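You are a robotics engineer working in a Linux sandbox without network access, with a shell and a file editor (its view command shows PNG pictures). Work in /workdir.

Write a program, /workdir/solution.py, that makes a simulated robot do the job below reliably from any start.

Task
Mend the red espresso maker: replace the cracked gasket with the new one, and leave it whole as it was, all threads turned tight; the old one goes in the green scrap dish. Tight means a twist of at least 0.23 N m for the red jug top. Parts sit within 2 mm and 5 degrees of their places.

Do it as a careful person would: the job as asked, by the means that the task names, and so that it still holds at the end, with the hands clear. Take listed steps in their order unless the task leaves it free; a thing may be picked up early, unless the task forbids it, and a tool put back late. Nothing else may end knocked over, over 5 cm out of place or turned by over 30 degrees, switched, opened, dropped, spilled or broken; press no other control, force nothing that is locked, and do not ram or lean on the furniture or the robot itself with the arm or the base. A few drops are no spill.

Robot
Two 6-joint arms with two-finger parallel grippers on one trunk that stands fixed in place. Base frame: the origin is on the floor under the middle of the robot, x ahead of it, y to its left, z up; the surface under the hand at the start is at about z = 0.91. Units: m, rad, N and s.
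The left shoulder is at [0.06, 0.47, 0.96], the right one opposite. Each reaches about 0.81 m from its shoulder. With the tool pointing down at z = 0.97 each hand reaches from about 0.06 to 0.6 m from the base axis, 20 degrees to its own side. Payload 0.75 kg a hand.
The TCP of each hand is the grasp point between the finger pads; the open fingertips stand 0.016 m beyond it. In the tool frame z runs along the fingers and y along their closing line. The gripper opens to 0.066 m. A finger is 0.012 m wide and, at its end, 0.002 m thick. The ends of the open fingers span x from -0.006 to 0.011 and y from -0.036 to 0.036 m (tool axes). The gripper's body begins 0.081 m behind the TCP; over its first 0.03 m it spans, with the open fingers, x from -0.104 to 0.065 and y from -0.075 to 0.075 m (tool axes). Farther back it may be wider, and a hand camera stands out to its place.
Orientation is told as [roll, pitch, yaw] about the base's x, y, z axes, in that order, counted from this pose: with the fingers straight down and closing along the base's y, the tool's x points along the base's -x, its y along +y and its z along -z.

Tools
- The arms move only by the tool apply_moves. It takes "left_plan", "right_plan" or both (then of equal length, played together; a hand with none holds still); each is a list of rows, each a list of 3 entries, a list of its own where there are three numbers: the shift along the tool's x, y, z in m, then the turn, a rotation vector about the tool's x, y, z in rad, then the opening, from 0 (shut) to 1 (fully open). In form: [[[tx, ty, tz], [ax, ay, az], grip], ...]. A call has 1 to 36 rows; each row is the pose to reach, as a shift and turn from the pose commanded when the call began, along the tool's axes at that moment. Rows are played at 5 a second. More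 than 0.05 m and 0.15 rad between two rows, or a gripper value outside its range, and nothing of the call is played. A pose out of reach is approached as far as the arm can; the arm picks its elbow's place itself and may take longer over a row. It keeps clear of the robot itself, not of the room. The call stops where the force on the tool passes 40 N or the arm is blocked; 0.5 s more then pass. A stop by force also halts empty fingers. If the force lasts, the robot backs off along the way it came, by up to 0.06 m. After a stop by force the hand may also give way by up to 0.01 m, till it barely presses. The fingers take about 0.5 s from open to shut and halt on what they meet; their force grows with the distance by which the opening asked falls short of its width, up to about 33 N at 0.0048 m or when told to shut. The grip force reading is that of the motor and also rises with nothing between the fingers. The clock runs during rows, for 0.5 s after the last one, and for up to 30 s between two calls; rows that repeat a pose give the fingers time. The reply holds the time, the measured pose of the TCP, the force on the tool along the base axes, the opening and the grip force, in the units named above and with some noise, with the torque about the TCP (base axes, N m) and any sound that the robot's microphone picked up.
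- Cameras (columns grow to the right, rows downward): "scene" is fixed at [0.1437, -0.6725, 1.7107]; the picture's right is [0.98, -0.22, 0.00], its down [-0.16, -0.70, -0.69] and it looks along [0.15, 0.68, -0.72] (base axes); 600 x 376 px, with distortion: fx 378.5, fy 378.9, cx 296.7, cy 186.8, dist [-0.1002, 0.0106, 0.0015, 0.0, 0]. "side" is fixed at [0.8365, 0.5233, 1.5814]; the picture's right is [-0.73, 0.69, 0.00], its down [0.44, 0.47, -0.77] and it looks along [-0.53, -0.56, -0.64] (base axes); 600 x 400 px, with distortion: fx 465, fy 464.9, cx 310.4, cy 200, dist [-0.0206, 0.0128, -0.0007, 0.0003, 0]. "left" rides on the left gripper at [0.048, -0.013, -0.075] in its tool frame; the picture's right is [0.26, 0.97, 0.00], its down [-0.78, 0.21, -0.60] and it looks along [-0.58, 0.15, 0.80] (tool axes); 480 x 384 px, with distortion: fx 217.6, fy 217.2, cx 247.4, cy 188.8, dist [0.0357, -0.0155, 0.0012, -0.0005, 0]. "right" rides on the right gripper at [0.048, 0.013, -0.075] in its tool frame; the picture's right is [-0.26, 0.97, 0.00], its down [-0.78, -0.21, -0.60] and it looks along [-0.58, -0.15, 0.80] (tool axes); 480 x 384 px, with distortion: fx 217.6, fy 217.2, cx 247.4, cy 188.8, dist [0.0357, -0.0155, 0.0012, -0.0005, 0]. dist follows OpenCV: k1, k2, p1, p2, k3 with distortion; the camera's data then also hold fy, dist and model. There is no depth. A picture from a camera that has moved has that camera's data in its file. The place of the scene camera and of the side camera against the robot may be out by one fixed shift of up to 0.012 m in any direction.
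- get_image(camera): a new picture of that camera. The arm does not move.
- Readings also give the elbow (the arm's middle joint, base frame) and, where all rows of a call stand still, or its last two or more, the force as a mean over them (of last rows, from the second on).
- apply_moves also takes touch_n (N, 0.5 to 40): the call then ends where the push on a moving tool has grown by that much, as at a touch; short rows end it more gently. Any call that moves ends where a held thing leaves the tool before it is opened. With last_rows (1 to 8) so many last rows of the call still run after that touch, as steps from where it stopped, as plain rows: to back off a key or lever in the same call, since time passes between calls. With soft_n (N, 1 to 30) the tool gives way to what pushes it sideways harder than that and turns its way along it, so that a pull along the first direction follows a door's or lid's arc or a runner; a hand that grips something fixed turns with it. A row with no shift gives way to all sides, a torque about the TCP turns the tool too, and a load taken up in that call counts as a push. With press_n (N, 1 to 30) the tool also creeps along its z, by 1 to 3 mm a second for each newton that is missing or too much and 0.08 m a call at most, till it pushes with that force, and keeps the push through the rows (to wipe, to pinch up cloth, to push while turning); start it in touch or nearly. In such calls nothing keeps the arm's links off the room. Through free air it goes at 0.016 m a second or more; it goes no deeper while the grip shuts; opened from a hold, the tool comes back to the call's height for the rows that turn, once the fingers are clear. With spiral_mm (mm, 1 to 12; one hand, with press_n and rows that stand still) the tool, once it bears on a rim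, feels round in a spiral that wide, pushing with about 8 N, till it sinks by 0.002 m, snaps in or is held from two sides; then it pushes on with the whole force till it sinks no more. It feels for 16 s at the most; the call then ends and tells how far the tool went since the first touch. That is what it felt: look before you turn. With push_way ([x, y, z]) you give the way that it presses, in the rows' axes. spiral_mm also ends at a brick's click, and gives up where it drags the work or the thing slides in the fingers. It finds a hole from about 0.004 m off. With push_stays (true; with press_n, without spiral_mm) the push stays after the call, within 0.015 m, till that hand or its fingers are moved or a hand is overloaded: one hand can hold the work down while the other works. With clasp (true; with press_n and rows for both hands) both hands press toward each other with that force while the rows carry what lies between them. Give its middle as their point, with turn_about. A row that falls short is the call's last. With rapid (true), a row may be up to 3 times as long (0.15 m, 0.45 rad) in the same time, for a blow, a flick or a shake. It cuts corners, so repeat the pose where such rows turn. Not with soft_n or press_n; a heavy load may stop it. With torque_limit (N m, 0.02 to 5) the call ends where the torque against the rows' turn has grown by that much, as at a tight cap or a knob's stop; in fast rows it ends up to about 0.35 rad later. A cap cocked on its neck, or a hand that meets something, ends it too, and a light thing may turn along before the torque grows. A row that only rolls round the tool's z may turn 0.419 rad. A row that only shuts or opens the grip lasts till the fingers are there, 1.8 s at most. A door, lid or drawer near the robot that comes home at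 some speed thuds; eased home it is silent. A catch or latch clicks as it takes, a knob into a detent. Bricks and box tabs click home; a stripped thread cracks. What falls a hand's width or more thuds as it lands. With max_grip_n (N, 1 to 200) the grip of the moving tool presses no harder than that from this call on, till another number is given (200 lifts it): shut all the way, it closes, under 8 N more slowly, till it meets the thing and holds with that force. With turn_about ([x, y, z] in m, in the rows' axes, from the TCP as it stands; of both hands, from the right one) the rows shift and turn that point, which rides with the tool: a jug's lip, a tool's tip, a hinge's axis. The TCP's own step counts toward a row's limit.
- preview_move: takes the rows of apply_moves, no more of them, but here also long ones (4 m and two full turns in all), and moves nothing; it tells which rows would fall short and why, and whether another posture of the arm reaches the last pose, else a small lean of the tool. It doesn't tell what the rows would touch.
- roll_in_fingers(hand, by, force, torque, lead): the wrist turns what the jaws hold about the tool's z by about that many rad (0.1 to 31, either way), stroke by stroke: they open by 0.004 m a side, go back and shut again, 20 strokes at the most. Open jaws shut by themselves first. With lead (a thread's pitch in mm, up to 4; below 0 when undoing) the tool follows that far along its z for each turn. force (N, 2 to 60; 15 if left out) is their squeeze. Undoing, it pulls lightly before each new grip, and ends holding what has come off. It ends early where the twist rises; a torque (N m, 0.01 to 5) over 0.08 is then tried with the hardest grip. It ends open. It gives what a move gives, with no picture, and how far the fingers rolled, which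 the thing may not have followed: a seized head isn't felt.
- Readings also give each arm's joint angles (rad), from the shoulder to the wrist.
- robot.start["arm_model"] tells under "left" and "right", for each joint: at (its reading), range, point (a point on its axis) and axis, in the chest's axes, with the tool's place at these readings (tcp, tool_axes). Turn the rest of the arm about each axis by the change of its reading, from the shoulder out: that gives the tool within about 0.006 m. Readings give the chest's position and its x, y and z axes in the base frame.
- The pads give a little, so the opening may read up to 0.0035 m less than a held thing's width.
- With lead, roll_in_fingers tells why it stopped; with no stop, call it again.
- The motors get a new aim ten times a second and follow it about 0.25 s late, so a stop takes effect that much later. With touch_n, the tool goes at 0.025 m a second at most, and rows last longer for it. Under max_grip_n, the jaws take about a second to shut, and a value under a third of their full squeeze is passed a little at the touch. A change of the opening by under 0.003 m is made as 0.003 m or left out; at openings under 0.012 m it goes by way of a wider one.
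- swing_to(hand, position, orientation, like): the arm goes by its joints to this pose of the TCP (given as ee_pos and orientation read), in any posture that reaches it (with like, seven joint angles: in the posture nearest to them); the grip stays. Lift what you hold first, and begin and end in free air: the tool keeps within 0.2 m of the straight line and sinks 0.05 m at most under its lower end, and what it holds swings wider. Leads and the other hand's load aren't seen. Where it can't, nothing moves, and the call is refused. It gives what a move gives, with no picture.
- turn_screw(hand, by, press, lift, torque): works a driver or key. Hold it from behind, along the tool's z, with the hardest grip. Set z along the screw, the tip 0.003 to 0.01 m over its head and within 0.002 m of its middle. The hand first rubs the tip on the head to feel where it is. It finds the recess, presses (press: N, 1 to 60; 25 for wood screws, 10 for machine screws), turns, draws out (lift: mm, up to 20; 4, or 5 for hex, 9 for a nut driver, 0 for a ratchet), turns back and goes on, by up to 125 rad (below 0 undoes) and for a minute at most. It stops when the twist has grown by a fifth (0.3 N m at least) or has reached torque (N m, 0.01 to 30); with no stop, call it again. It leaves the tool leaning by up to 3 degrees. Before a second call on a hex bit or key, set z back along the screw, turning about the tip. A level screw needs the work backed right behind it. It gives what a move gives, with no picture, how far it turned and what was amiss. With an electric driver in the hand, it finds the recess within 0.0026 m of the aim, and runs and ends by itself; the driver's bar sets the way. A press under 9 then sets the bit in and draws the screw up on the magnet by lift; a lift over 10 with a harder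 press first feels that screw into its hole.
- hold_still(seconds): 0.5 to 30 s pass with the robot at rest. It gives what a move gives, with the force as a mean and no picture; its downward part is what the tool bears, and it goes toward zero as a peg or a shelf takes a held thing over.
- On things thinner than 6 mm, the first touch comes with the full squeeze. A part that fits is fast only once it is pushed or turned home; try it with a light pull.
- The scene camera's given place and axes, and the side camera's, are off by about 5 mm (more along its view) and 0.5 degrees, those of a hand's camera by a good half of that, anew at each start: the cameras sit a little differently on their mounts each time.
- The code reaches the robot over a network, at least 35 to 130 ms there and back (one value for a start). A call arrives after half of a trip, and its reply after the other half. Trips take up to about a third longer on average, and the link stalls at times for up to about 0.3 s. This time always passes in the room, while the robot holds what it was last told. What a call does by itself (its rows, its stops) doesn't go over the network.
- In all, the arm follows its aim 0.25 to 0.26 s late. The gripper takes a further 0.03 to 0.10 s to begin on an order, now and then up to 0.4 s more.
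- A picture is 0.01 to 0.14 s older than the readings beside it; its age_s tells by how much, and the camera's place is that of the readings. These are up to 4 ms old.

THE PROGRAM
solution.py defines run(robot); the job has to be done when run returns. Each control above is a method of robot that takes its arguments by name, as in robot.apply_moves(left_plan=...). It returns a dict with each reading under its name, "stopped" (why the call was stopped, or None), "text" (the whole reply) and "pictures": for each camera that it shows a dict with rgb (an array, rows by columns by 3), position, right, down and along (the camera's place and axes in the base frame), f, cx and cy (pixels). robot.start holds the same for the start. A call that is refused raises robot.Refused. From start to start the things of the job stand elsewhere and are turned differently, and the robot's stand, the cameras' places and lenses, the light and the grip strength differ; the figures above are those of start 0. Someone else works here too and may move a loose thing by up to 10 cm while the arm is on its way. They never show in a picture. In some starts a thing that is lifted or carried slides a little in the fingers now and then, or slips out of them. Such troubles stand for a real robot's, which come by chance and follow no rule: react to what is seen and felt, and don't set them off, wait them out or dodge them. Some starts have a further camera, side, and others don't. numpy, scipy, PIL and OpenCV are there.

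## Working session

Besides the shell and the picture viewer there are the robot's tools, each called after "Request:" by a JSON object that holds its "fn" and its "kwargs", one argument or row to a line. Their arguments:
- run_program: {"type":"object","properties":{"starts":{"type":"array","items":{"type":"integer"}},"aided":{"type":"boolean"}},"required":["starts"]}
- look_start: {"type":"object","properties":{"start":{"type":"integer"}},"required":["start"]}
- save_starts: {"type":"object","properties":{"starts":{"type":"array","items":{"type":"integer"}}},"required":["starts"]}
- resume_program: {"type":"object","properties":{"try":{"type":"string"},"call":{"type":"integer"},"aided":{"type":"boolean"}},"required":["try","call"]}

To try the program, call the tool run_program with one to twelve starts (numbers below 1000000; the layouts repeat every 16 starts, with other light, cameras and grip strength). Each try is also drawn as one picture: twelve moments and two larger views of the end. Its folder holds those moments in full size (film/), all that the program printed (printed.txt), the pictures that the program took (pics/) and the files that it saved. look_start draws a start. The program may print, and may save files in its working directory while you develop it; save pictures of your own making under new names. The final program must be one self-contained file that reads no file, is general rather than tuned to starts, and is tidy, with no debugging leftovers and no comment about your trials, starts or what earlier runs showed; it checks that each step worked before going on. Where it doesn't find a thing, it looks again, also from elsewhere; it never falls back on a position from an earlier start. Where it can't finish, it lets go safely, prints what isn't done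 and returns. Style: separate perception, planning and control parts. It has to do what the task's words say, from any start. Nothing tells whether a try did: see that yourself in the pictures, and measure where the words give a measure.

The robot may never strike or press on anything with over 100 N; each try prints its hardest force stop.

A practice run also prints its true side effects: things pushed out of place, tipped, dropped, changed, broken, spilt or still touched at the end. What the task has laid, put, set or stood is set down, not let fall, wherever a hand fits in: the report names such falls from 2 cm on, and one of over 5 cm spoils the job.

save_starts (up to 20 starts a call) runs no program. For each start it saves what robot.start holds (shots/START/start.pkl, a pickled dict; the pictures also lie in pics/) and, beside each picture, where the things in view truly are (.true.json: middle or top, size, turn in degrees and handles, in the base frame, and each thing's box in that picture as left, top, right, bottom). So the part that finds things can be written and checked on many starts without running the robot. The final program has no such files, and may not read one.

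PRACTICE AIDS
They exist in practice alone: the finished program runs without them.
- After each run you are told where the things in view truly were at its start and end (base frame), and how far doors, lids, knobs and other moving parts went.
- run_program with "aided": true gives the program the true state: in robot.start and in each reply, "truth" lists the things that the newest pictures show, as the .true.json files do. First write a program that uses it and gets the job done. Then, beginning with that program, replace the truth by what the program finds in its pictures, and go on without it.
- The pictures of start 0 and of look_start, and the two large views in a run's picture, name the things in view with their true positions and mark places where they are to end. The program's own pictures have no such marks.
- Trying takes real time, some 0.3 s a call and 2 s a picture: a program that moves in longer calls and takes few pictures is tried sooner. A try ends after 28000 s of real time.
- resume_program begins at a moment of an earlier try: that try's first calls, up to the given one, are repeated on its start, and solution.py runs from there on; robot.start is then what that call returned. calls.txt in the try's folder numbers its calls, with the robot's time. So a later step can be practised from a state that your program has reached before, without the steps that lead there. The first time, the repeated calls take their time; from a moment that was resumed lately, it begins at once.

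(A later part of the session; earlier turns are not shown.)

```bash
cd /workdir; cat src/h_job.py; cat dev/hook2.py; cat dev/mk.sh
```

```text
# ----------------------------------------------------------------------------
# Control: the job
# ----------------------------------------------------------------------------

HOLD_SLACK = np.array([0.0007, 0.0007, 0.001, 0.015, 0.015, 0.02])
HOLD_WIDTHS = (0.0595, 0.0629)
CRANK_SLACK = np.array([0.0015, 0.001, 0.0015, 0.015, 0.015, 0.03])
TIGHT_TORQUE = 0.65
LOOSENING_TORQUE = 1.6
LONGEST_STROKE = 5.2
SNUG = math.radians(35)


class Job:
    def __init__(self, robot):
        self.link, self.world = Link(robot), World()
        self.hands = Hands(self.link, self.world)
        self.arms, self.planner = self.hands.arms, self.hands.planner
        self.home = None

    def steps(self):
        return [("find the things", self.survey),
                ("take the jug off", self.take_jug_off),
                ("lay the filter plate aside", self.park_plate),
                ("put the cracked gasket in the dish", self.scrap_gasket),
                ("fit the new gasket", self.fit_gasket),
                ("put the filter plate back", self.fit_plate),
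                ("put the jug back", self.fit_jug),
                ("screw the jug tight", self.tighten),
                ("stand the pot where it stood", self.restore)]

    # Finding the things

    def survey(self):
        world, counter = self.world, self.world.counter
        counter.add(View("scene", self.link.robot.start["pictures"]["scene"]))
        for arm in self.arms.values():
            views = []
            for pose in lookouts(arm.hand):
                arm.swing(arm.chain.posture(pose))
                views.append(arm.look())
                if views[-1].located:
                    counter.add(views[-1])
            arm.mount = fit_mount(arm.nominal_mount, views) or arm.mount
            for view in views:
                view.mount = arm.mount
        counter.adjust()
        self._relearn()
        jug = next(filter(None, (find_jug(view, None) for view in counter.views[::-1])), None)
        if jug is None:
            raise Trouble("the red espresso maker is not to be found")
        world.note("jug", jug)
        arm = self.arms[self.planner.nearest_hand(jug.p)]
        self.hands.travel(arm, arm.chain.leaned(above(arm.chain, jug.p, 0.185)))
        view = arm.look()
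        counter.add(view)
        jug, size, share = fit_edges([view], jug, [0.03, 0.03, 0, 0, 0, 0], jug_edges, (25, 15, 8, 4, 3), True)
        say("size", size, share)
        counter.rescale(jug.p, 1 / size)
        self._relearn()
        world.note("jug", handle_yaw([view], jug))
        for name in BLOCKS:
            world.places[name] = find_block(counter.views, name)
        world.places["new gasket"] = lying("new gasket", world.places["box"].p, FLOORS["box"])
        world.chart()
        self.home = world.places["boiler"]

    def _relearn(self):
        for arm in self.arms.values():
            arm.forget()
            for view in self.world.counter.views:
                if view.camera == arm.hand:
                    arm.learn(view)

    # Two hands at the pot

    def arrange(self):
        """Stands the pot so that both hands can work at it."""
        world = self.world
        setup = self.planner.setup(self.home)
        say("setup", setup.worker, setup.boiler, math.degrees(setup.way))
        boiler = world.places["boiler"]
        if apart(boiler, setup.boiler) > 0.002 or abs(wrapped(boiler.yaw - setup.boiler.yaw)) > 0.02:
            self.hands.bring("jug", lambda: [world.jug_on(setup.boiler)], keep_turn=True)
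        return setup

    def hold_boiler(self, setup):
        world, arm = self.world, self.arms[setup.helper]
        self.hands.travel(arm, holder_pose(world.places["boiler"], setup.way, WATCH_BACK), FULL_OPENING)
        for back, ease in ((0.06, 4), (0.04, 2), (0.018, 1), (0.0, 1)):
            if not world.align(arm.look()):
                raise Missing("jug")
            goal = holder_pose(world.places["boiler"], setup.way, back)
            arm.move(goal, 0.003 + back / 5)
            arm.settle(goal, ease * HOLD_SLACK)
        width = arm.shut()
        say("holder", width)
        if not HOLD_WIDTHS[0] < width < HOLD_WIDTHS[1]:
            self.release_boiler(setup)
            raise Setback("the fingers did not close on the boiler's waist")
        arm.relax(rows=3, press=13)

    def release_boiler(self, setup):
        arm = self.arms[setup.helper]
        arm.open()
        way = [holder_pose(self.world.places["boiler"], setup.way, back) for back in np.arange(0.008, WATCH_BACK, 0.008)]
        arm.follow(way)

    def crank(self, arm, sense, span, limit):
        """Turns the jug with the open hand as a spanner, till the torque passes a limit. Gives the last torque."""
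        hands = self.hands
        hands.travel(arm, arm.chain.leaned(spanner_pose(self.world.places["jug"], sense, 0, SPANNER_SLACK, 0.05)), FULL_OPENING)
        for up in (0.022, 0.0):
            jug = hands.confirm(arm, "jug")
            goal = spanner_pose(jug, sense, 0, SPANNER_SLACK, up)
            arm.move(goal, 0.005 + up / 4)
            arm.settle(goal, CRANK_SLACK)
        arm.move(spanner_pose(jug, sense), twist=0.04)
        angle, torque = 0.0, 0.0
        while angle < span and torque < limit:
            step = 0.09 if sense > 0 or torque < 0.25 else 0.03
            arm.follow([spanner_pose(jug, sense, angle + step * share) for share in (1 / 3, 2 / 3, 1)], rest=2)
            angle, torque = angle + step, arm.wrist_torque
            say("crank", angle, torque, self.hands.other(arm).opening)
        angle = sense * wrapped(arm.pose.yaw - spanner_pose(jug, sense).yaw)
        self.world.turn_jug(sense * angle)
        arm.move(spanner_pose(jug, sense, angle, SPANNER_SLACK), twist=0.05)
        arm.move(arm.chain.leaned(spanner_pose(jug, sense, angle, SPANNER_SLACK, 0.04)), 0.008)
        return torque

    def twirl(self, arm, angle, press):
        """Turns the jug by its knob in one stroke, and keeps hold of it."""
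        jug = self.world.places["jug"]
        spin = bearing(jug.p - arm.chain.shoulder) - angle / 2 - jug.yaw
        self.hands.take(arm, "jug", Pose([0, 0, 0]).spun(spin) @ grip_on("jug", arm.hand, 0, 0))
        before = arm.pose.height
        arm.screw(angle, SEATS["jug"] * angle / THREAD, press)
        say("twirl", angle, arm.wrist_torque, arm.pose.height - before)
        self.world.turn_jug(angle)

    def read_valve(self, arm):
        for pose in valve_lookouts(arm.chain, self.world.places["boiler"]):
            self.hands.travel(arm, pose)
            view = arm.look()
            if (self.world.twist is None or self.world.recheck("jug", view)) and self.world.read_valve(view):
                say("valve", self.world.places["boiler"], self.world.twist and math.degrees(self.world.twist))
                return
        raise Trouble("the boiler's valve is not to be found")

    def loosen(self):
        self.setup = self.arrange()
        self.hold_boiler(self.setup)
        self.crank(self.arms[self.setup.worker], 1, CRANK_SPAN, LOOSENING_TORQUE)
        self.release_boiler(self.setup)

    def take_jug_off(self):
        world, hands = self.world, self.hands
        if world.twist < CRANK_SPAN / 2:
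            self.loosen()
        worker, helper = self.arms[self.setup.worker], self.arms[self.setup.helper]
        stroke = (THREAD + 0.6 - world.twist) / 2
        self.twirl(worker, stroke, 12)
        hands.let_go(worker, "jug")
        self.twirl(worker, stroke, 12)
        worker.relax()
        grip = world.places["jug"].inverse() @ worker.pose
        worker.rise(0.019, 0.003)
        say("bare", shows_old_gasket(helper.look(), world.places["boiler"]), worker.pose @ grip.inverse())
        hands.retire(helper)
        world.opened(worker.pose @ grip.inverse())
        carries = (self.planner.carry(worker.hand, "jug", spot, 0, grip=grip) for spot in self.planner.parking("jug", worker.hand))
        hands.deliver(next(filter(None, carries)))

    # The parts

    def park_plate(self):
        hand = self.planner.nearest_hand(self.world.places["boiler"].p)
        self.hands.bring("plate", lambda: self.planner.parking("plate", hand), 0.0012)

    def scrap_gasket(self):
        world = self.world
        self.hands.bring("old gasket", lambda: [lying("old gasket", world.places["dish"].p, FLOORS["dish"])], 0.0009)

    def fit_gasket(self):
        arm = self.hands.bring("new gasket", lambda: [self.world.seat("new gasket")])
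        self.centre(arm, "new gasket")

    def fit_plate(self):
        arm = self.hands.bring("plate", lambda: [self.world.seat("plate")], 0.0012)
        self.centre(arm, "plate")

    def centre(self, arm, name):
        """Lines a part up with the boiler's neck, by closing the fingers lightly on both, twice crosswise."""
        for roll in (-math.pi / 4, math.pi / 4):
            self.hands.travel(arm, above(arm.chain, self.world.places["boiler"].p, 0.075, roll), FULL_OPENING)
            self.hands.confirm(arm, name)
            goal = above(arm.chain, self.world.places["boiler"].p, 0.0565, roll)
            arm.settle(goal.shifted(UP * 0.012), 3 * HOLD_SLACK)
            arm.move(goal, 0.004)
            arm.settle(goal, np.array([0.001, 0.0007, 0.001, 0.01, 0.02, 0.1]))
            say("centre", arm.shut(5))
            arm.open()
            arm.rise(0.02)
        self.hands.confirm(arm, name)

    def fit_jug(self):
        self.hands.bring("jug", lambda: [self.world.seat("jug").spun(THREAD)], keep_turn=True)

    def tighten(self):
        world, hands = self.world, self.hands
        arm = self.arms[self.planner.nearest_hand(world.places["jug"].p)]
        stroke = (SNUG - world.twist) / 2
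        for _ in range(2):
            self.twirl(arm, stroke, 12)
            hands.let_go(arm, "jug")
        self.read_valve(arm)
        setup = self.arrange()
        self.hold_boiler(setup)
        torque = self.crank(self.arms[setup.worker], -1, world.twist + 0.3, TIGHT_TORQUE)
        say("tight", torque, math.degrees(world.twist))
        self.release_boiler(setup)
        hands.retire(self.arms[setup.helper])

    def restore(self):
        world = self.world
        boiler = world.places["boiler"]
        if apart(boiler, self.home) > 0.02 or abs(wrapped(boiler.yaw - self.home.yaw)) > 0.25:
            self.hands.bring("jug", lambda: [world.jug_on(self.home)], keep_turn=True)

    def withdraw(self):
        for arm in self.arms.values():
            self.hands.retire(arm)


import pickle, time, glob, traceback, sys
np.set_printoptions(suppress=True, linewidth=200, precision=4)
class Logged:
    def __init__(s, robot):
        s.r = robot; s.start = robot.start; s.Refused = robot.Refused; s.n = 0; s.pics = 0; s.truth = s.start.get('truth'); s.log = []
    def __getattr__(s, name):
        if name.startswith('__'): raise AttributeError(name)
        def f(**k):
            s.n += 1; s.pics += name == 'get_image'
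            r = getattr(s.r, name)(**k)
            s.log.append((s.n, name, {a: b for a, b in k.items() if 'plan' not in a}, {a: b for a, b in r.items() if a != 'pictures'}))
            if r.get('truth'): s.truth = r['truth']
            if r.get('stopped'): say('STOPPED', r['stopped'][:150])
            t = r.get('text', '')
            for line in t.splitlines():
                if 'sound' in line.lower() or 'heard' in line.lower() or 'microphone' in line.lower(): say('SOUND', line[:150])
            return r
        return f
    def __getstate__(s): return {'n': s.n, 'pics': s.pics}
    def __setstate__(s, d): s.__dict__.update(d)
ROBOT = None; VIEWS = []
def fmt(step): return '%s mm %s deg' % ((step[:3] * 1000).round(1), np.degrees(step[3:]).round(1))
def fpose(P): return '(%.1f %.1f h%.1f t%.1f y%.0f)' % (P.p[0] * 1000, P.p[1] * 1000, P.height * 1000, math.degrees(P.tilt), math.degrees(P.yaw))
def say(*a):
    print(ROBOT.n if ROBOT else '', *[fpose(x) if isinstance(x, Pose) else '%.4f' % x if isinstance(x, float) else x for x in a], flush=True)
TRUE_NAMES = {'jug': 'red jug top', 'boiler': 'two-cup boiler', 'plate': 'plate', 'old gasket': 'cracked', 'new gasket': 'new gasket', 'dish': 'dish', 'box': 'box'}
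def truth(name):
    for t in (ROBOT.truth or []) if ROBOT else []:
        if TRUE_NAMES[name] in t['name']: return 'T %s y%s t%s %s' % (t.get('centre'), t.get('yaw'), t.get('tilt'), t.get('foot_top_z'))
    return ''
def _wrap(cls, name, after):
    old = getattr(cls, name)
    def new(self, *a, **k):
        n = ROBOT.n if ROBOT else 0; r = old(self, *a, **k); after(self, a, r, n); return r
    setattr(cls, name, new)
def _look(arm, a, v, n):
    v.n = ROBOT.n; v.truth = ROBOT.truth; v.tool = arm.pose; VIEWS.append(v)
    if not v.located: say('   not located', arm.hand)
_wrap(Arm, 'look', _look)
_wrap(Arm, 'settle', lambda arm, a, r, n: (VERBOSE or not r or ROBOT.n - n > 6) and say('   settle', r, ROBOT.n - n, fmt(arm.miss(a[0]))))
_wrap(Arm, 'shut', lambda arm, a, r, n: VERBOSE and say('   shut', r))
_wrap(World, 'recheck', lambda w, a, r, n: (VERBOSE or not r) and say('   recheck', a[0], r, w.places[a[0]], truth(a[0])))
_wrap(World, 'discover', lambda w, a, r, n: say('   discover', a[0], r, w.places.get(a[0]), truth(a[0])))
_wrap(World, 'align', lambda w, a, r, n: (VERBOSE or not r) and say('   align', r, w.places['boiler'], truth('boiler')))
_wrap(World, 'sight_held', lambda w, a, r, n: (VERBOSE or not r) and say('   held', a[0], r, 'guess', a[2], truth(a[0])))
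def view_state(v): return {k: x for k, x in v.__dict__.items() if k not in ('smooth', 'light', 'colour')}
def view_restore(v, d):
    v.__dict__.update(d); v.smooth = cv2.GaussianBlur(v.rgb.astype(np.float32), (0, 0), 0.6); v.light = v.smooth.mean(2); v.colour = v.smooth / (v.level * np.exp(v.tint))
View.__getstate__ = view_state; View.__setstate__ = view_restore
class Dumper(pickle.Pickler):
    def persistent_id(s, o): return o.__name__ if isinstance(o, type) and globals().get(o.__name__) is o else None
class Loader(pickle.Unpickler):
    def persistent_load(s, n): return globals()[n]
def _flat(o): return (_make, (type(o).__name__,), o.__getstate__() if type(o).__name__ in ('View', 'Logged') else o.__dict__)
def to_plain(o, memo):
    n = type(o).__name__
    if id(o) in memo: return memo[id(o)]
    if globals().get(n) is type(o):
        if isinstance(o, tuple): return {'__tuple': n, 'v': [to_plain(x, memo) for x in o]}
        r = memo[id(o)] = {'__class': n}
        d = o.__getstate__() if n in ('View', 'Logged') else o.__dict__
        r['d'] = {k: (None if n == 'Link' and k == 'readings' else to_plain(x, memo)) for k, x in d.items()}; return r
    if isinstance(o, dict):
        r = memo[id(o)] = {}; r.update({k: to_plain(x, memo) for k, x in o.items()}); return r
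    if isinstance(o, list): return [to_plain(x, memo) for x in o]
    return o
def from_plain(o, memo):
    if id(o) in memo: return memo[id(o)]
    if isinstance(o, dict):
        if '__tuple' in o: return globals()[o['__tuple']](*[from_plain(x, memo) for x in o['v']])
        if '__class' in o:
            c = globals()[o['__class']]; r = memo[id(o)] = c.__new__(c); d = {k: from_plain(x, memo) for k, x in o['d'].items()}
            r.__setstate__(d) if o['__class'] in ('View', 'Logged') else r.__dict__.update(d); return r
        r = memo[id(o)] = {}; r.update({k: from_plain(x, memo) for k, x in o.items()}); return r
    if isinstance(o, list): return [from_plain(x, memo) for x in o]
    return o
def save(o, f): pickle.dump(to_plain(o, {}), open(f, 'wb'))
def fetch(f): return from_plain(pickle.load(open(f, 'rb')), {})
def run(robot):
    global ROBOT
    ROBOT = Logged(robot); t0 = time.time(); first = 0
    if RESUME:
        first = RESUME[1]; job = fetch(glob.glob('/workdir/runs/%s*' % RESUME[0])[0] + '/state%d.pkl' % first)
        ROBOT.n = job.link.robot.n; job.link.robot = ROBOT; job.link.readings = robot.start
    else: job = Job(ROBOT)
    try:
        for k, (what, step) in list(enumerate(job.steps()))[first:LAST + 1]:
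            say('== STEP', k, what, 'pics', ROBOT.pics, '%.0fs' % (time.time() - t0), 'clock', job.link.readings['clock']); save(job, 'state%d.pkl' % k); step()
        save(job, 'state%d.pkl' % (k + 1)); k < 8 or job.withdraw(); say('== DONE', 'pics', ROBOT.pics, '%.0fs' % (time.time() - t0))
    except Trouble as e: say('== TROUBLE', e); print(''.join(traceback.format_tb(e.__traceback__)[-3:]))
    except Exception: traceback.print_exc(file=sys.stdout, limit=-4)
    finally:
        save(VIEWS, 'views.pkl'); pickle.dump(ROBOT.log, open('log.pkl', 'wb')); save(job, 'stateX.pkl')
#!/bin/bash
# mk.sh VERBOSE [RESUME] [LAST] [extra file]
cd /workdir
(cat src/*.py; echo "VERBOSE = ${1:-0}; RESUME = ${2:-None}; LAST = ${3:-99}"; cat dev/hook2.py; [ -n "$4" ] && cat $4) > solution.py
python3 -m py_compile solution.py && python3 -m pyflakes solution.py 2>/dev/null | head
```

```bash
cd /workdir; cat src/c_things.py src/c_world.py
```

```text
# ----------------------------------------------------------------------------
# Perception: the things of the job
# ----------------------------------------------------------------------------

# The espresso maker's measures. The jug's frame lies where the boiler's foot is while the two are screwed together,
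# with x toward the handle.
RED_PROFILE = [(0.0293 + 0.0077 * share, 0.0705 + 0.0605 * share) for share in np.linspace(0, 1, 13)] + [
    (0.0260, 0.1358), (0.0150, 0.1398)]
LID_HEIGHT, LID_RADIUS = 0.131, 0.037
KNOB_HEIGHT, KNOB_RADIUS = 0.1525, 0.008
HANDLE_LINE = np.array([[0.044, 0, 0.122], [0.050, 0, 0.122], [0.056, 0, 0.120], [0.061, 0, 0.115],
                        [0.063, 0, 0.108], [0.063, 0, 0.100], [0.063, 0, 0.092], [0.063, 0, 0.084]])
SPOUT_LINE = np.array([[-0.039, 0, 0.128], [-0.042, 0, 0.128], [-0.044, 0, 0.129], [-0.039, 0, 0.123]])


def purity(view, channel, least_light=0.0):
    """By how much one of red, green and blue outweighs the two others."""
    colour = view.colour
    return (colour[..., channel] - np.delete(colour, channel, 2).max(2)) / (colour.sum(2).clip(least_light) + 0.25)


def redness(view):
    return purity(view, 0)


def pixels_of(mask):
    return np.argwhere(mask)[:, ::-1].astype(float)


def in_work_area(place):
    return 0.2 < place[0] < 0.72 and -0.5 < place[1] < 0.62


def silhouette(view, pose, profile):
    """Outline of a convex turned shape: its points in the shape's frame, their pixels and outward normals."""
    points = np.vstack([circle(radius, height, 96) for radius, height in profile])
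    local = view.pose.inward(pose.outward(points))
    if local[:, 2].min() < 0.01:
        return points[:0], np.zeros((0, 2)), np.zeros((0, 2))
    flat = (local[:, :2] / local[:, 2:] * 200).astype(np.float32)
    corners = points[cv2.convexHull(flat, returnPoints=False).ravel()]
    corners = np.vstack([corners, corners[:1]])
    way = np.r_[0, np.cumsum(np.linalg.norm(np.diff(view.project(pose.outward(corners)), axis=0), axis=1))]
    marks = np.linspace(0, way[-1], 110, endpoint=False)
    points = np.stack([np.interp(marks, way, corners[:, k]) for k in range(3)], 1)
    pixels = view.project(pose.outward(points))
    along = unit(np.roll(pixels, -1, 0) - np.roll(pixels, 1, 0))
    normals = np.c_[along[:, 1], -along[:, 0]]
    return points, pixels, normals * np.sign(((pixels - pixels.mean(0)) * normals).sum())


def fit_edges(views, guess, spread, find_edges, reaches, free_size=False):
    """Fits a thing's pose to edges. find_edges(view, pose, size, reach) gives model points, the pixels where their
    edges were found, the edges' normals and how many were sought. Gives pose, size and the share that fits."""
    spread = np.r_[np.maximum(spread, 1e-6), 0.03 if free_size else 1e-6]
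    step, share = np.zeros(7), 0.0
    for reach in reaches:
        pose = guess.nudged(step[:6])
        marks = [(view,) + find_edges(view, pose, 1 + step[6], reach) for view in views]

        def misfit(scaled):
            step = scaled * spread
            pose = guess.nudged(step[:6])
            parts = [((view.project(pose.outward(points * (1 + step[6]))) - pixels) * normals).sum(1) / 0.6
                     for view, points, pixels, normals, _ in marks]
            return np.concatenate(parts + [scaled])

        if sum(len(mark[1]) for mark in marks) < 12:
            return guess, 1.0, 0.0
        fit = least_squares(misfit, step / spread, loss="cauchy", f_scale=max(1.0, reach / 3), max_nfev=20)
        step = fit.x * spread
        share = (np.abs(fit.fun[:-7]) < 2.0).sum() / max(1, sum(mark[4] for mark in marks))
    return guess.nudged(step[:6]), 1 + step[6], float(share)


def jug_edges(view, pose, size, reach):
    points, pixels, normals = silhouette(view, pose, np.array(RED_PROFILE) * size)
    if not len(points):
        return points, pixels, normals, 0
    image = purity(view, 0, 1.3)
    if reach > 5:
        image = 2 * np.clip(image - 0.02, 0, 0.1)
    hidden = (view.sample(finger_mask(view), pose.outward(points)) > 0) | (points[:, 2] < 0.076)
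    offset, fall, inner, outer = strongest_fall(image, pixels, normals, reach, 1.5)
    pixels = pixels + offset[:, None] * normals
    sought = view.inside(pixels, 3) & ~hidden
    good = sought & (fall > 0.05) & (outer < 0.6 * inner)
    return points[good] / size, pixels[good], 0.6 * normals[good], max(int(sought.sum()), 40)


def spot_jug(view, lift=0.0):
    """Rough place of the upright jug from the red patch in one picture, or None."""
    mask = cv2.morphologyEx((redness(view) > 0.17).astype(np.uint8), cv2.MORPH_CLOSE, disc(2))
    for blob in blobs(mask, 40)[:3]:
        middle = pixels_of(blob).mean(0)
        if view.rays(middle)[2] * (COUNTER + 0.108 + lift - view.pose.p[2]) <= 0:
            continue
        place = view.at_height(middle, 0.108 + lift)
        if in_work_area(place):
            pose = upright(place[0], place[1], lift)
            outline = silhouette(view, pose, RED_PROFILE)[1]
            if len(outline) and 0.25 < blob.sum() / cv2.contourArea(outline.astype(np.float32)) < 1.8:
                return pose
    return None


def handle_yaw(views, pose):
    """The turn of the jug about its own axis that best puts its handle on dark and its spout on red."""
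    angles = np.radians(np.arange(0, 360, 2.0))
    score = 0.04 * (np.cos(angles) > 0.99)
    across = np.array([[0, -0.003, 0], [0, 0, 0], [0, 0.003, 0]])
    handle = (HANDLE_LINE[:, None] + across).reshape(-1, 3)
    for view in views:
        body = np.zeros(view.light.shape, np.uint8)
        outline = silhouette(view, pose, RED_PROFILE)[1]
        if not len(outline):
            continue
        cv2.fillConvexPoly(body, outline.round().astype(np.int32), 1)
        red = np.clip(redness(view) / 0.2, 0, 1)
        dark = np.clip((0.65 - view.colour.max(2)) / 0.3, 0, 1) * (1 - red)
        fingers = finger_mask(view)
        for k, angle in enumerate(angles):
            turned = pose @ Pose([0, 0, 0], turn(UP * angle))
            for line, image, weight in ((handle, dark, 1.0), (SPOUT_LINE, red, 0.6)):
                points = turned.outward(line)
                over = view.sample(body, points) > 0
                behind = np.linalg.norm(points - view.pose.p, axis=1) > norm(pose.outward([0, 0, 0.11]) - view.pose.p)
                told = view.shows(points) & ~(view.sample(fingers, points) > 0) & ~(over & (behind | (image is red)))
                score[k] += weight * ((view.sample(image, points) - 0.5) * told).mean()
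    score = np.convolve(np.r_[score[-2:], score, score[:2]], np.ones(5) / 5, "valid")
    return pose @ Pose([0, 0, 0], turn(UP * angles[score.argmax()]))


def find_jug(view, guess):
    """The upright jug at about the height of the guess: near it, or else wherever the view shows it. None if it isn't seen."""
    for rough in filter(None, (guess, spot_jug(view, guess.height if guess else 0.0))):
        jug, _, share = fit_edges([view], Pose(rough.p, (guess or rough).R), [0.01, 0.01, 0.002, 0, 0, 0], jug_edges,
                                  (25, 15, 8, 4, 3))
        if share > 0.6:
            return handle_yaw([view], jug)
    return None


def finger_mask(view):
    """Where a hand's own fingers may stand in its picture."""
    mask = np.zeros(view.light.shape, np.uint8)
    if view.camera in HANDS:
        corners = np.array([[0.0105, 0.0, 0.018], [-0.0015, -0.0005, 0.017], [-0.0285, 0.007, -0.060],
                            [0.0175, 0.0165, -0.018], [0.0245, 0.001, -0.035], [0.0245, 0.030, -0.035],
                            [0.0245, 0.003, -0.060], [0.0245, 0.030, -0.060]])
        for side in (-1, 1):
            local = view.mount.inward((corners + [0, view.opening / 2, 0]) * [1, side, 1])
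            flat = local[:, :2] / np.maximum(local[:, 2:], 0.005) * view.focal + view.centre
            cv2.fillConvexPoly(mask, cv2.convexHull(flat.round().astype(np.int32)), 1)
        mask = cv2.dilate(mask, disc(2))
    return mask


# The filter plate's frame lies in its perforated floor.
PLATE_HOLES = np.vstack([circle(0.00383 * ring, 0.0, 6 * ring) for ring in range(1, 6)])


def plane_view(view, image, pose, half, step):
    """The image as it would look on the xy plane of a pose; rows run along its y."""
    x, y = np.meshgrid(*[np.arange(-round(half / step), round(half / step) + 1) * step] * 2)
    points = pose.outward(np.stack([x, y, np.zeros_like(x)], -1))
    pixels = view.project(points).astype(np.float32)
    flat = cv2.remap(image, pixels[..., 0], pixels[..., 1], cv2.INTER_CUBIC, borderMode=cv2.BORDER_REPLICATE)
    return flat, view.shows(points) & (cv2.remap(finger_mask(view), pixels[..., 0], pixels[..., 1], 0) == 0)


def hole_pattern(view, pose, half, step):
    grey, valid = plane_view(view, np.log(view.rgb.mean(2).astype(np.float32) + 0.1 * view.level), pose, half, step)
    dark = cv2.GaussianBlur(grey, (0, 0), 0.0013 / step) - cv2.GaussianBlur(grey, (0, 0), 0.0004 / step)
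    return np.clip(dark, -0.05, 0.12) * valid, valid


def spot_plate(view, guess, reach):
    """The filter plate's rough pose in the plane of the guess, by the pattern of its holes; None if it isn't there."""
    step = 0.0005
    pattern = hole_pattern(view, guess, reach + 0.022, step)[0]
    best = (0.0, None)
    for size in (0.96, 1.0, 1.04):
        for yaw in np.radians(np.arange(0, 60, 4.0)):
            stencil = np.zeros((89, 89), np.float32)
            for hole in PLATE_HOLES @ turn(UP * yaw).T * size / step + 44:
                cv2.circle(stencil, (int(hole[0] * 16), int(hole[1] * 16)), 14, 1.0, -1, cv2.LINE_8, 4)
            stencil = cv2.GaussianBlur(stencil, (0, 0), 1.0) - cv2.GaussianBlur(stencil, (0, 0), 2.6)
            energy = np.sqrt(cv2.blur(pattern ** 2, (70, 70))[44:-44, 44:-44].clip(0) + 0.01 ** 2) * 70 * norm(stencil)
            _, score, _, corner = cv2.minMaxLoc(cv2.matchTemplate(pattern, stencil, cv2.TM_CCORR) / energy)
            if score > best[0]:
                place = guess.outward(np.r_[(np.array(corner) + 44 - len(pattern) // 2) * step, 0])
                best = (score, Pose(view.pose.p + (place - view.pose.p) / size, guess.R @ turn(UP * yaw)))
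    return best[1] if best[0] > 0.35 else None


def hole_edges(view, pose, size, reach):
    """Where the holes are seen, each given twice: for its column and for its row."""
    step = 0.00025
    pattern, valid = hole_pattern(view, pose, 0.024, step)
    places = PLATE_HOLES[:, :2] * size
    window = np.stack(np.mgrid[-6:7, -6:7], -1).reshape(-1, 2) * step
    window = window[np.linalg.norm(window, axis=1) < 0.0016]
    sought = map_coordinates(valid.astype(np.uint8), places.T[::-1] / step + len(pattern) // 2, order=0) > 0
    for _ in range(3):
        around = (places[:, None] + window) / step + len(pattern) // 2
        weight = np.maximum(map_coordinates(pattern, [around[..., 1], around[..., 0]], order=1), 0) ** 2
        places = places + weight @ window / (weight.sum(1, keepdims=True) + 1e-9)
    good = sought & (weight.max(1) > 0.015 ** 2)
    pixels = view.project(pose.outward(np.c_[places, np.zeros(len(places))][good]))
    return (np.repeat(PLATE_HOLES[good], 2, 0), np.repeat(pixels, 2, 0), np.tile(2 * np.eye(2), (good.sum(), 1)),
            2 * max(int(sought.sum()), 45))


def find_plate(view, guess, reach):
    """The filter plate's full pose, or None."""
    pose = spot_plate(view, guess, reach)
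    if pose is None:
        return None
    pose, _, share = fit_edges([view], pose, np.repeat([0.005, 0.15], 3), hole_edges, (3, 3, 3))
    return pose if share > 0.6 else None


# A gasket's frame lies in its upper face.
RING_OUTER, RING_INNER, RING_THICKNESS = 0.0285, 0.0230, 0.0035


def brownness(view):
    colour = view.colour
    return 3 * (colour[..., 0] - colour[..., 2]) / (colour.sum(2) + 0.25)


def whiteness(view):
    return np.log(view.colour.min(2) + 0.15)


def spot_ring(view, image, guess, reach):
    """A gasket's rough pose in the plane of the guess: a ring that stands out in the image nearly all round."""
    step, half, sectors = 0.001, 36, 12
    flat, valid = plane_view(view, image, guess, reach + half * step, step)
    flat, valid = cv2.GaussianBlur(flat, (0, 0), 0.8), valid.astype(np.float32)
    size = len(flat) - 2 * half

    def at(source, radius, angle):
        x, y = (half + round(radius / step * along) for along in heading(angle)[:2])
        return source[y:y + size, x:x + size]

    total, count = np.zeros((size, size), np.float32), np.zeros((size, size), np.float32)
    for angle in np.linspace(0, 2 * math.pi, 48, endpoint=False):
        inner, middle, outer = (at(flat, radius, angle) for radius in (0.019, 0.0257, 0.0325))
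        shown = at(valid, 0.019, angle) * at(valid, 0.0325, angle)
        total += shown * np.clip((middle - np.maximum(inner, outer)) / 0.15, -1, 1)
        count += shown
    _, score, _, corner = cv2.minMaxLoc(cv2.GaussianBlur(total / np.maximum(count, 30), (0, 0), 0.8))
    place = guess.outward(np.r_[(np.array(corner) - size // 2) * step, 0])
    return Pose(place, guess.R) if score > 0.4 else None


def circle_edges(view, image, pose, radius, outward, reach, least):
    """Edges along a circle that bounds a face, where the face's wall is turned away from the camera."""
    points = circle(radius, 0.0, 90)
    walls = points / radius * outward
    points, walls = (part[(walls * unit(pose.inward(view.pose.p) - points)).sum(1) < 0.06] for part in (points, walls))
    pixels = view.project(pose.outward(points))
    along = unit(view.project(pose.outward(points + 1e-4 * np.cross(UP, walls))) - pixels)
    normals = np.c_[along[:, 1], -along[:, 0]]
    normals *= np.sign(((view.project(pose.outward(points + 1e-4 * walls)) - pixels) * normals).sum(1))[:, None]
    offset, fall = strongest_fall(image, pixels, normals, reach, 1.25)[:2]
    pixels = pixels + offset[:, None] * normals
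    sought = view.inside(pixels, 3) & (view.sample(finger_mask(view), pose.outward(points)) == 0)
    good = sought & (fall > least)
    return points[good], pixels[good], normals[good], int(sought.sum())


def find_ring(view, shade, guess, reach):
    """A gasket's pose, or None. shade gives the image in which it stands out."""
    image = shade(view)

    def edges(view, pose, size, reach):
        both = [circle_edges(view, image, pose, radius, outward, reach, 0.06)
                for radius, outward in ((RING_OUTER, 1), (RING_INNER, -1))]
        return tuple(np.vstack(parts) for parts in list(zip(*both))[:3]) + (max(both[0][3] + both[1][3], 50),)

    pose = spot_ring(view, image, guess, reach)
    if pose is None:
        return None
    scale = view.focal[0] / norm(pose.p - view.pose.p)
    pose, _, share = fit_edges([view], pose, [0.005, 0.005, 0.004, 0.1, 0.1, 0], edges,
                               (max(2.5, 0.0025 * scale), 2.5, 2, 2))
    return pose if share > 0.55 else None


# Coloured blocks: colour channel, length, width, height.
BLOCKS = {"dish": (1, 0.110, 0.100, 0.018), "box": (2, 0.085, 0.038, 0.020)}


def find_block(views, name):
    """The pose of the green dish or the blue box, anywhere on the counter; None if it isn't seen."""
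    channel, length, width, height = BLOCKS[name]
    step, plane = 0.003, upright(0.45, 0.05, 0.7 * height)
    votes = 0.0
    for view in views:
        share = np.clip(purity(view, channel) / 0.03 - 0.7, 0, 1)
        votes = votes + np.stack([np.multiply(*plane_view(view, image.astype(np.float32), plane, 0.6, step))
                                  for image in (share, view.bare_counter())])
    x, y = np.meshgrid(*[np.arange(-32, 33) * step] * 2)
    coloured, bare = votes / np.maximum(votes.sum(0), 1)
    best = (0.3, None)
    for yaw in np.radians(np.arange(0, 180, 6)):
        along, across = x * math.cos(yaw) + y * math.sin(yaw), y * math.cos(yaw) - x * math.sin(yaw)
        beyond = np.maximum(np.abs(along) - length / 2, np.abs(across) - width / 2)
        inner, rim = ((part / part.sum()).astype(np.float32) for part in (beyond < 0, (beyond > 0.002) & (beyond < 0.015)))
        score = cv2.filter2D(coloured, -1, inner - rim) - 0.5 * cv2.filter2D(bare, -1, inner)
        score[:, round((0.6 + 0.72 - plane.p[0]) / step):] = 0
        _, value, _, corner = cv2.minMaxLoc(score)
        if value > best[0]:
            best = (value, upright(*(plane.p[:2] + np.array(corner) * step - 0.6), 0, yaw))
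    return best[1]


# The boiler's frame lies in its foot, with x where the handle points when the jug is tight. The valve is on its y.
VALVE = np.array([0.0, 0.035, 0.025])


def valve_yaw(view, boiler):
    """The boiler turned so that its brass valve is where the view shows it, or None."""
    colour = view.colour
    brass = (colour[..., :2].min(2) - colour[..., 2]) / (colour.sum(2) + 0.25) * (finger_mask(view) == 0)
    angles = np.radians(np.arange(0, 360, 0.5))
    patch = VALVE + np.array([[x, y, z] for x in (-0.002, 0, 0.002) for y in (-0.001, 0.001) for z in (-0.002, 0, 0.002)])
    points = boiler.outward(np.array([patch @ turn(UP * angle).T for angle in angles]))
    facing = np.cos(angles + boiler.yaw + math.pi / 2 - bearing(view.pose.p - boiler.p)) > 0.3
    score = (view.sample(brass, points) * view.shows(points)).mean(1) * facing
    if score.max() < 0.03:
        return None
    offsets = wrapped(angles - angles[score.argmax()])
    weight = np.maximum(score - 0.5 * score.max(), 0) * (np.abs(offsets) < 0.25)
    return boiler.spun(angles[score.argmax()] + weight @ offsets / weight.sum())


def shows_old_gasket(view, boiler):
    """Whether a view from the side shows the brown band on the boiler's neck."""
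    toward = bearing(view.pose.p - boiler.p)
    wall = np.array([[boiler.p + RING_OUTER * heading(toward + angle) + UP * height
                      for angle in np.linspace(-0.9, 0.9, 19)] for height in np.arange(0.052, 0.0701, 0.001)])
    profile = np.median(view.sample(brownness(view) * (redness(view) < 0.2), wall), 1)
    say("band", profile.round(2))
    return profile[4:-4].max() - max(profile[:4].mean(), profile[-4:].mean()) > 0.12




# ----------------------------------------------------------------------------
# Perception: what is known of the whole scene
# ----------------------------------------------------------------------------

# Upright cylinders that cover each thing, in its own frame: x, bottom, top, radius.
RING_SOLIDS = [[0.0, -RING_THICKNESS, 0.0, RING_OUTER]]
SOLIDS = {"boiler": [[0.0, 0.0, 0.067, 0.039]],
          "jug": [[0.0, 0.049, 0.140, 0.038], [0.0, 0.140, 0.157, 0.009], [-0.040, 0.120, 0.131, 0.006],
                  [0.049, 0.114, 0.128, 0.008], [0.063, 0.077, 0.125, 0.007]],
          "plate": [[0.0, -0.0031, 0.0021, 0.028]],
          "old gasket": RING_SOLIDS,
          "new gasket": RING_SOLIDS,
          "dish": [[0.0, 0.0, 0.018, 0.070]],
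          "box": [[x, 0.0, 0.024, 0.028] for x in (-0.025, 0.0, 0.025)]}
WORKTOP = np.array([[0.0, 0.0, 0.0, COUNTER, 10.0]])

# Heights of the floors that things are laid on, and of each part's frame in its seat on the boiler.
FLOORS = {"dish": 0.004, "box": 0.020}
SEATS = {"old gasket": 0.0625, "new gasket": 0.0625, "plate": 0.0644, "jug": 0.006}
SHADES = {"old gasket": brownness, "new gasket": whiteness}
THREAD = 3 * math.pi


def placed(shape, pose):
    """A thing's cylinders in the base frame: x, y, bottom, top, radius."""
    shape = np.array(shape)
    feet = pose.outward(np.c_[shape[:, 0], np.zeros(len(shape)), shape[:, 1]])
    return np.c_[feet, feet[:, 2] + shape[:, 2] - shape[:, 1], shape[:, 3]]


def lying(name, place, floor=0.0):
    return upright(place[0], place[1], floor - SOLIDS[name][0][1])


class World:
    """Where the things are, as far as the pictures have told."""

    def __init__(self):
        self.counter = CounterMap()
        self.places = {}
        self.stack = ["boiler"]  # The boiler, and the parts that lie open on it.
        self.twist = 0.0  # How far the jug is unscrewed from tight; None while it is off.
        self.room_map = None
        self.front = None  # The x of the counter's front edge.

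    def solids(self, *without):
        return np.vstack([np.zeros((0, 5))] + [placed(SOLIDS[name], pose) for name, pose in self.places.items()
                                                if name not in without])

    def load(self, name):
        """The things that come along when this one is lifted."""
        return ["jug", "boiler"] if name == "jug" and self.twist is not None else [name]

    def seat(self, name):
        return self.places["boiler"].shifted(UP * SEATS[name])

    def jug_on(self, boiler):
        """The jug's pose as it is now screwed on, for a pose of the boiler."""
        return boiler.shifted(UP * SEATS["jug"] * np.clip(self.twist / THREAD, 0, 1)).spun(self.twist)

    def chart(self):
        """Works out the room on the counter, with the things of the job thought away."""
        bare = self.counter.bare()
        extent = cv2.fillConvexPoly(np.zeros_like(bare), cv2.convexHull(cv2.findNonZero(cv2.erode(bare, disc(8)))), 1)
        for x, y, _, _, radius in self.solids("jug"):
            column, row = (np.array([x, y]) - MAP_ORIGIN) / MAP_STEP
            cv2.circle(bare, (round(column), round(row)), round((radius + 0.022) / MAP_STEP), 1, -1)
        bare = cv2.morphologyEx(bare, cv2.MORPH_CLOSE, disc(12)) & cv2.dilate(extent, disc(5))
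        self.front = MAP_ORIGIN[0] + MAP_STEP * np.median(bare.argmax(1)[bare.any(1)])
        self.room_map = cv2.distanceTransform(np.pad(bare[1:-1, 1:-1], 1), cv2.DIST_L2, 5) * MAP_STEP

    def room(self, points):
        """How far points are from the counter's edge and from everything that is no part of the job."""
        cells = (np.atleast_2d(points)[:, :2] - MAP_ORIGIN) / MAP_STEP
        return map_coordinates(self.room_map, cells.T[::-1], order=0)

    def note(self, name, pose):
        if name == "jug" and self.twist is not None:
            self.places["boiler"] = upright(pose.p[0], pose.p[1], 0, pose.yaw - self.twist)
        elif name in self.stack:
            shift = (pose.p - self.places[name].p) * [1, 1, 0]
            self.places.update({part: self.places[part].shifted(shift) for part in self.stack})
        self.places[name] = pose

    def turn_jug(self, angle):
        """Notes that the jug has been turned on its thread."""
        self.twist += angle
        self.places["jug"] = self.jug_on(self.places["boiler"])

    def opened(self, jug):
        """Notes that the jug has come off, and lays bare the parts that were shut in."""
        self.twist, self.places["jug"] = None, jug
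        for name in ("old gasket", "plate"):
            self.laid(name, self.seat(name), True)

    def lifted(self, name):
        if name in self.stack:
            self.stack.remove(name)

    def dropped(self, name, pose):
        self.note(name, lying(self.load(name)[-1], pose.p).spun(pose.yaw))

    def laid(self, name, pose, seated):
        if seated and name == "jug":
            self.twist = THREAD
            self.places = {part: place for part, place in self.places.items() if part not in self.stack[1:]}
            del self.stack[1:]
        self.note(name, pose)
        if seated and name != "jug":
            self.stack.append(name)

    def sight_held(self, name, view, guess):
        """The pose of a thing in the fingers, which may have slid from the guess; None if it isn't seen."""
        if name != "jug":
            return self.sight(name, view, guess, 0.008)
        jug, _, share = fit_edges([view], guess, [0.003, 0.003, 0.003, 0, 0, 0], jug_edges, (15, 8, 4, 3))
        return jug if share > 0.6 else None

    def sight(self, name, view, guess, reach):
        """A thing's pose in a view, within reach of the guess; None if it isn't seen there."""
        if name == "jug":
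            return find_jug(view, guess)
        if name in BLOCKS:
            return find_block([view], name)
        pose = find_plate(view, guess, reach) if name == "plate" else find_ring(view, SHADES[name], guess, reach)
        return pose and pose.spun(guess.yaw - pose.yaw)

    def recheck(self, name, view):
        """Looks for a thing round its last known place; tells whether it was seen."""
        guess = self.places[name]
        pose = self.sight(name, view, guess, 0.015)
        if pose is None and name in SEATS and name != "jug":
            pose = self.sight(name, view, guess, 0.11)
        if pose is not None:
            self.note(name, pose)
        return pose is not None

    def discover(self, name, view):
        """Looks for a loose gasket or the plate wherever it may have come to lie; tells whether it was seen."""
        guesses = [(self.seat(name), 0.03), (lying(name, self.places[name].p), 0.12)]
        guesses += [(lying(name, self.places[block].p, floor), 0.05) for block, floor in FLOORS.items()]
        for guess, reach in guesses:
            pose = self.sight(name, view, guess, reach)
            if pose is not None and self.room(pose.p)[0] > 0:
                self.places[name] = pose
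                return True
        return False

    def align(self, view):
        """Corrects the pot's place across the line of sight of a view from the side; tells whether it was there."""
        jug = self.places["jug"]
        seen, _, share = fit_edges([view], jug, [0.003, 0.003, 0.003, 0, 0, 0], jug_edges, (12, 8, 4, 3))
        across = unit(np.cross(UP, jug.p - view.pose.p))
        if share > 0.4:
            self.note("jug", jug.shifted(across * (across @ (seen.p - jug.p))))
        return share > 0.4

    def read_valve(self, view):
        """Takes the boiler's turn from its valve, and the twist from that and the jug's height; tells whether it did."""
        boiler, jug = valve_yaw(view, self.places["boiler"]), self.places["jug"]
        if boiler is not None:
            self.places["boiler"] = boiler
            if self.twist is not None:
                rough = THREAD * jug.height / SEATS["jug"]
                self.twist = rough + wrapped(jug.yaw - boiler.yaw - rough)
        return boiler is not None
```

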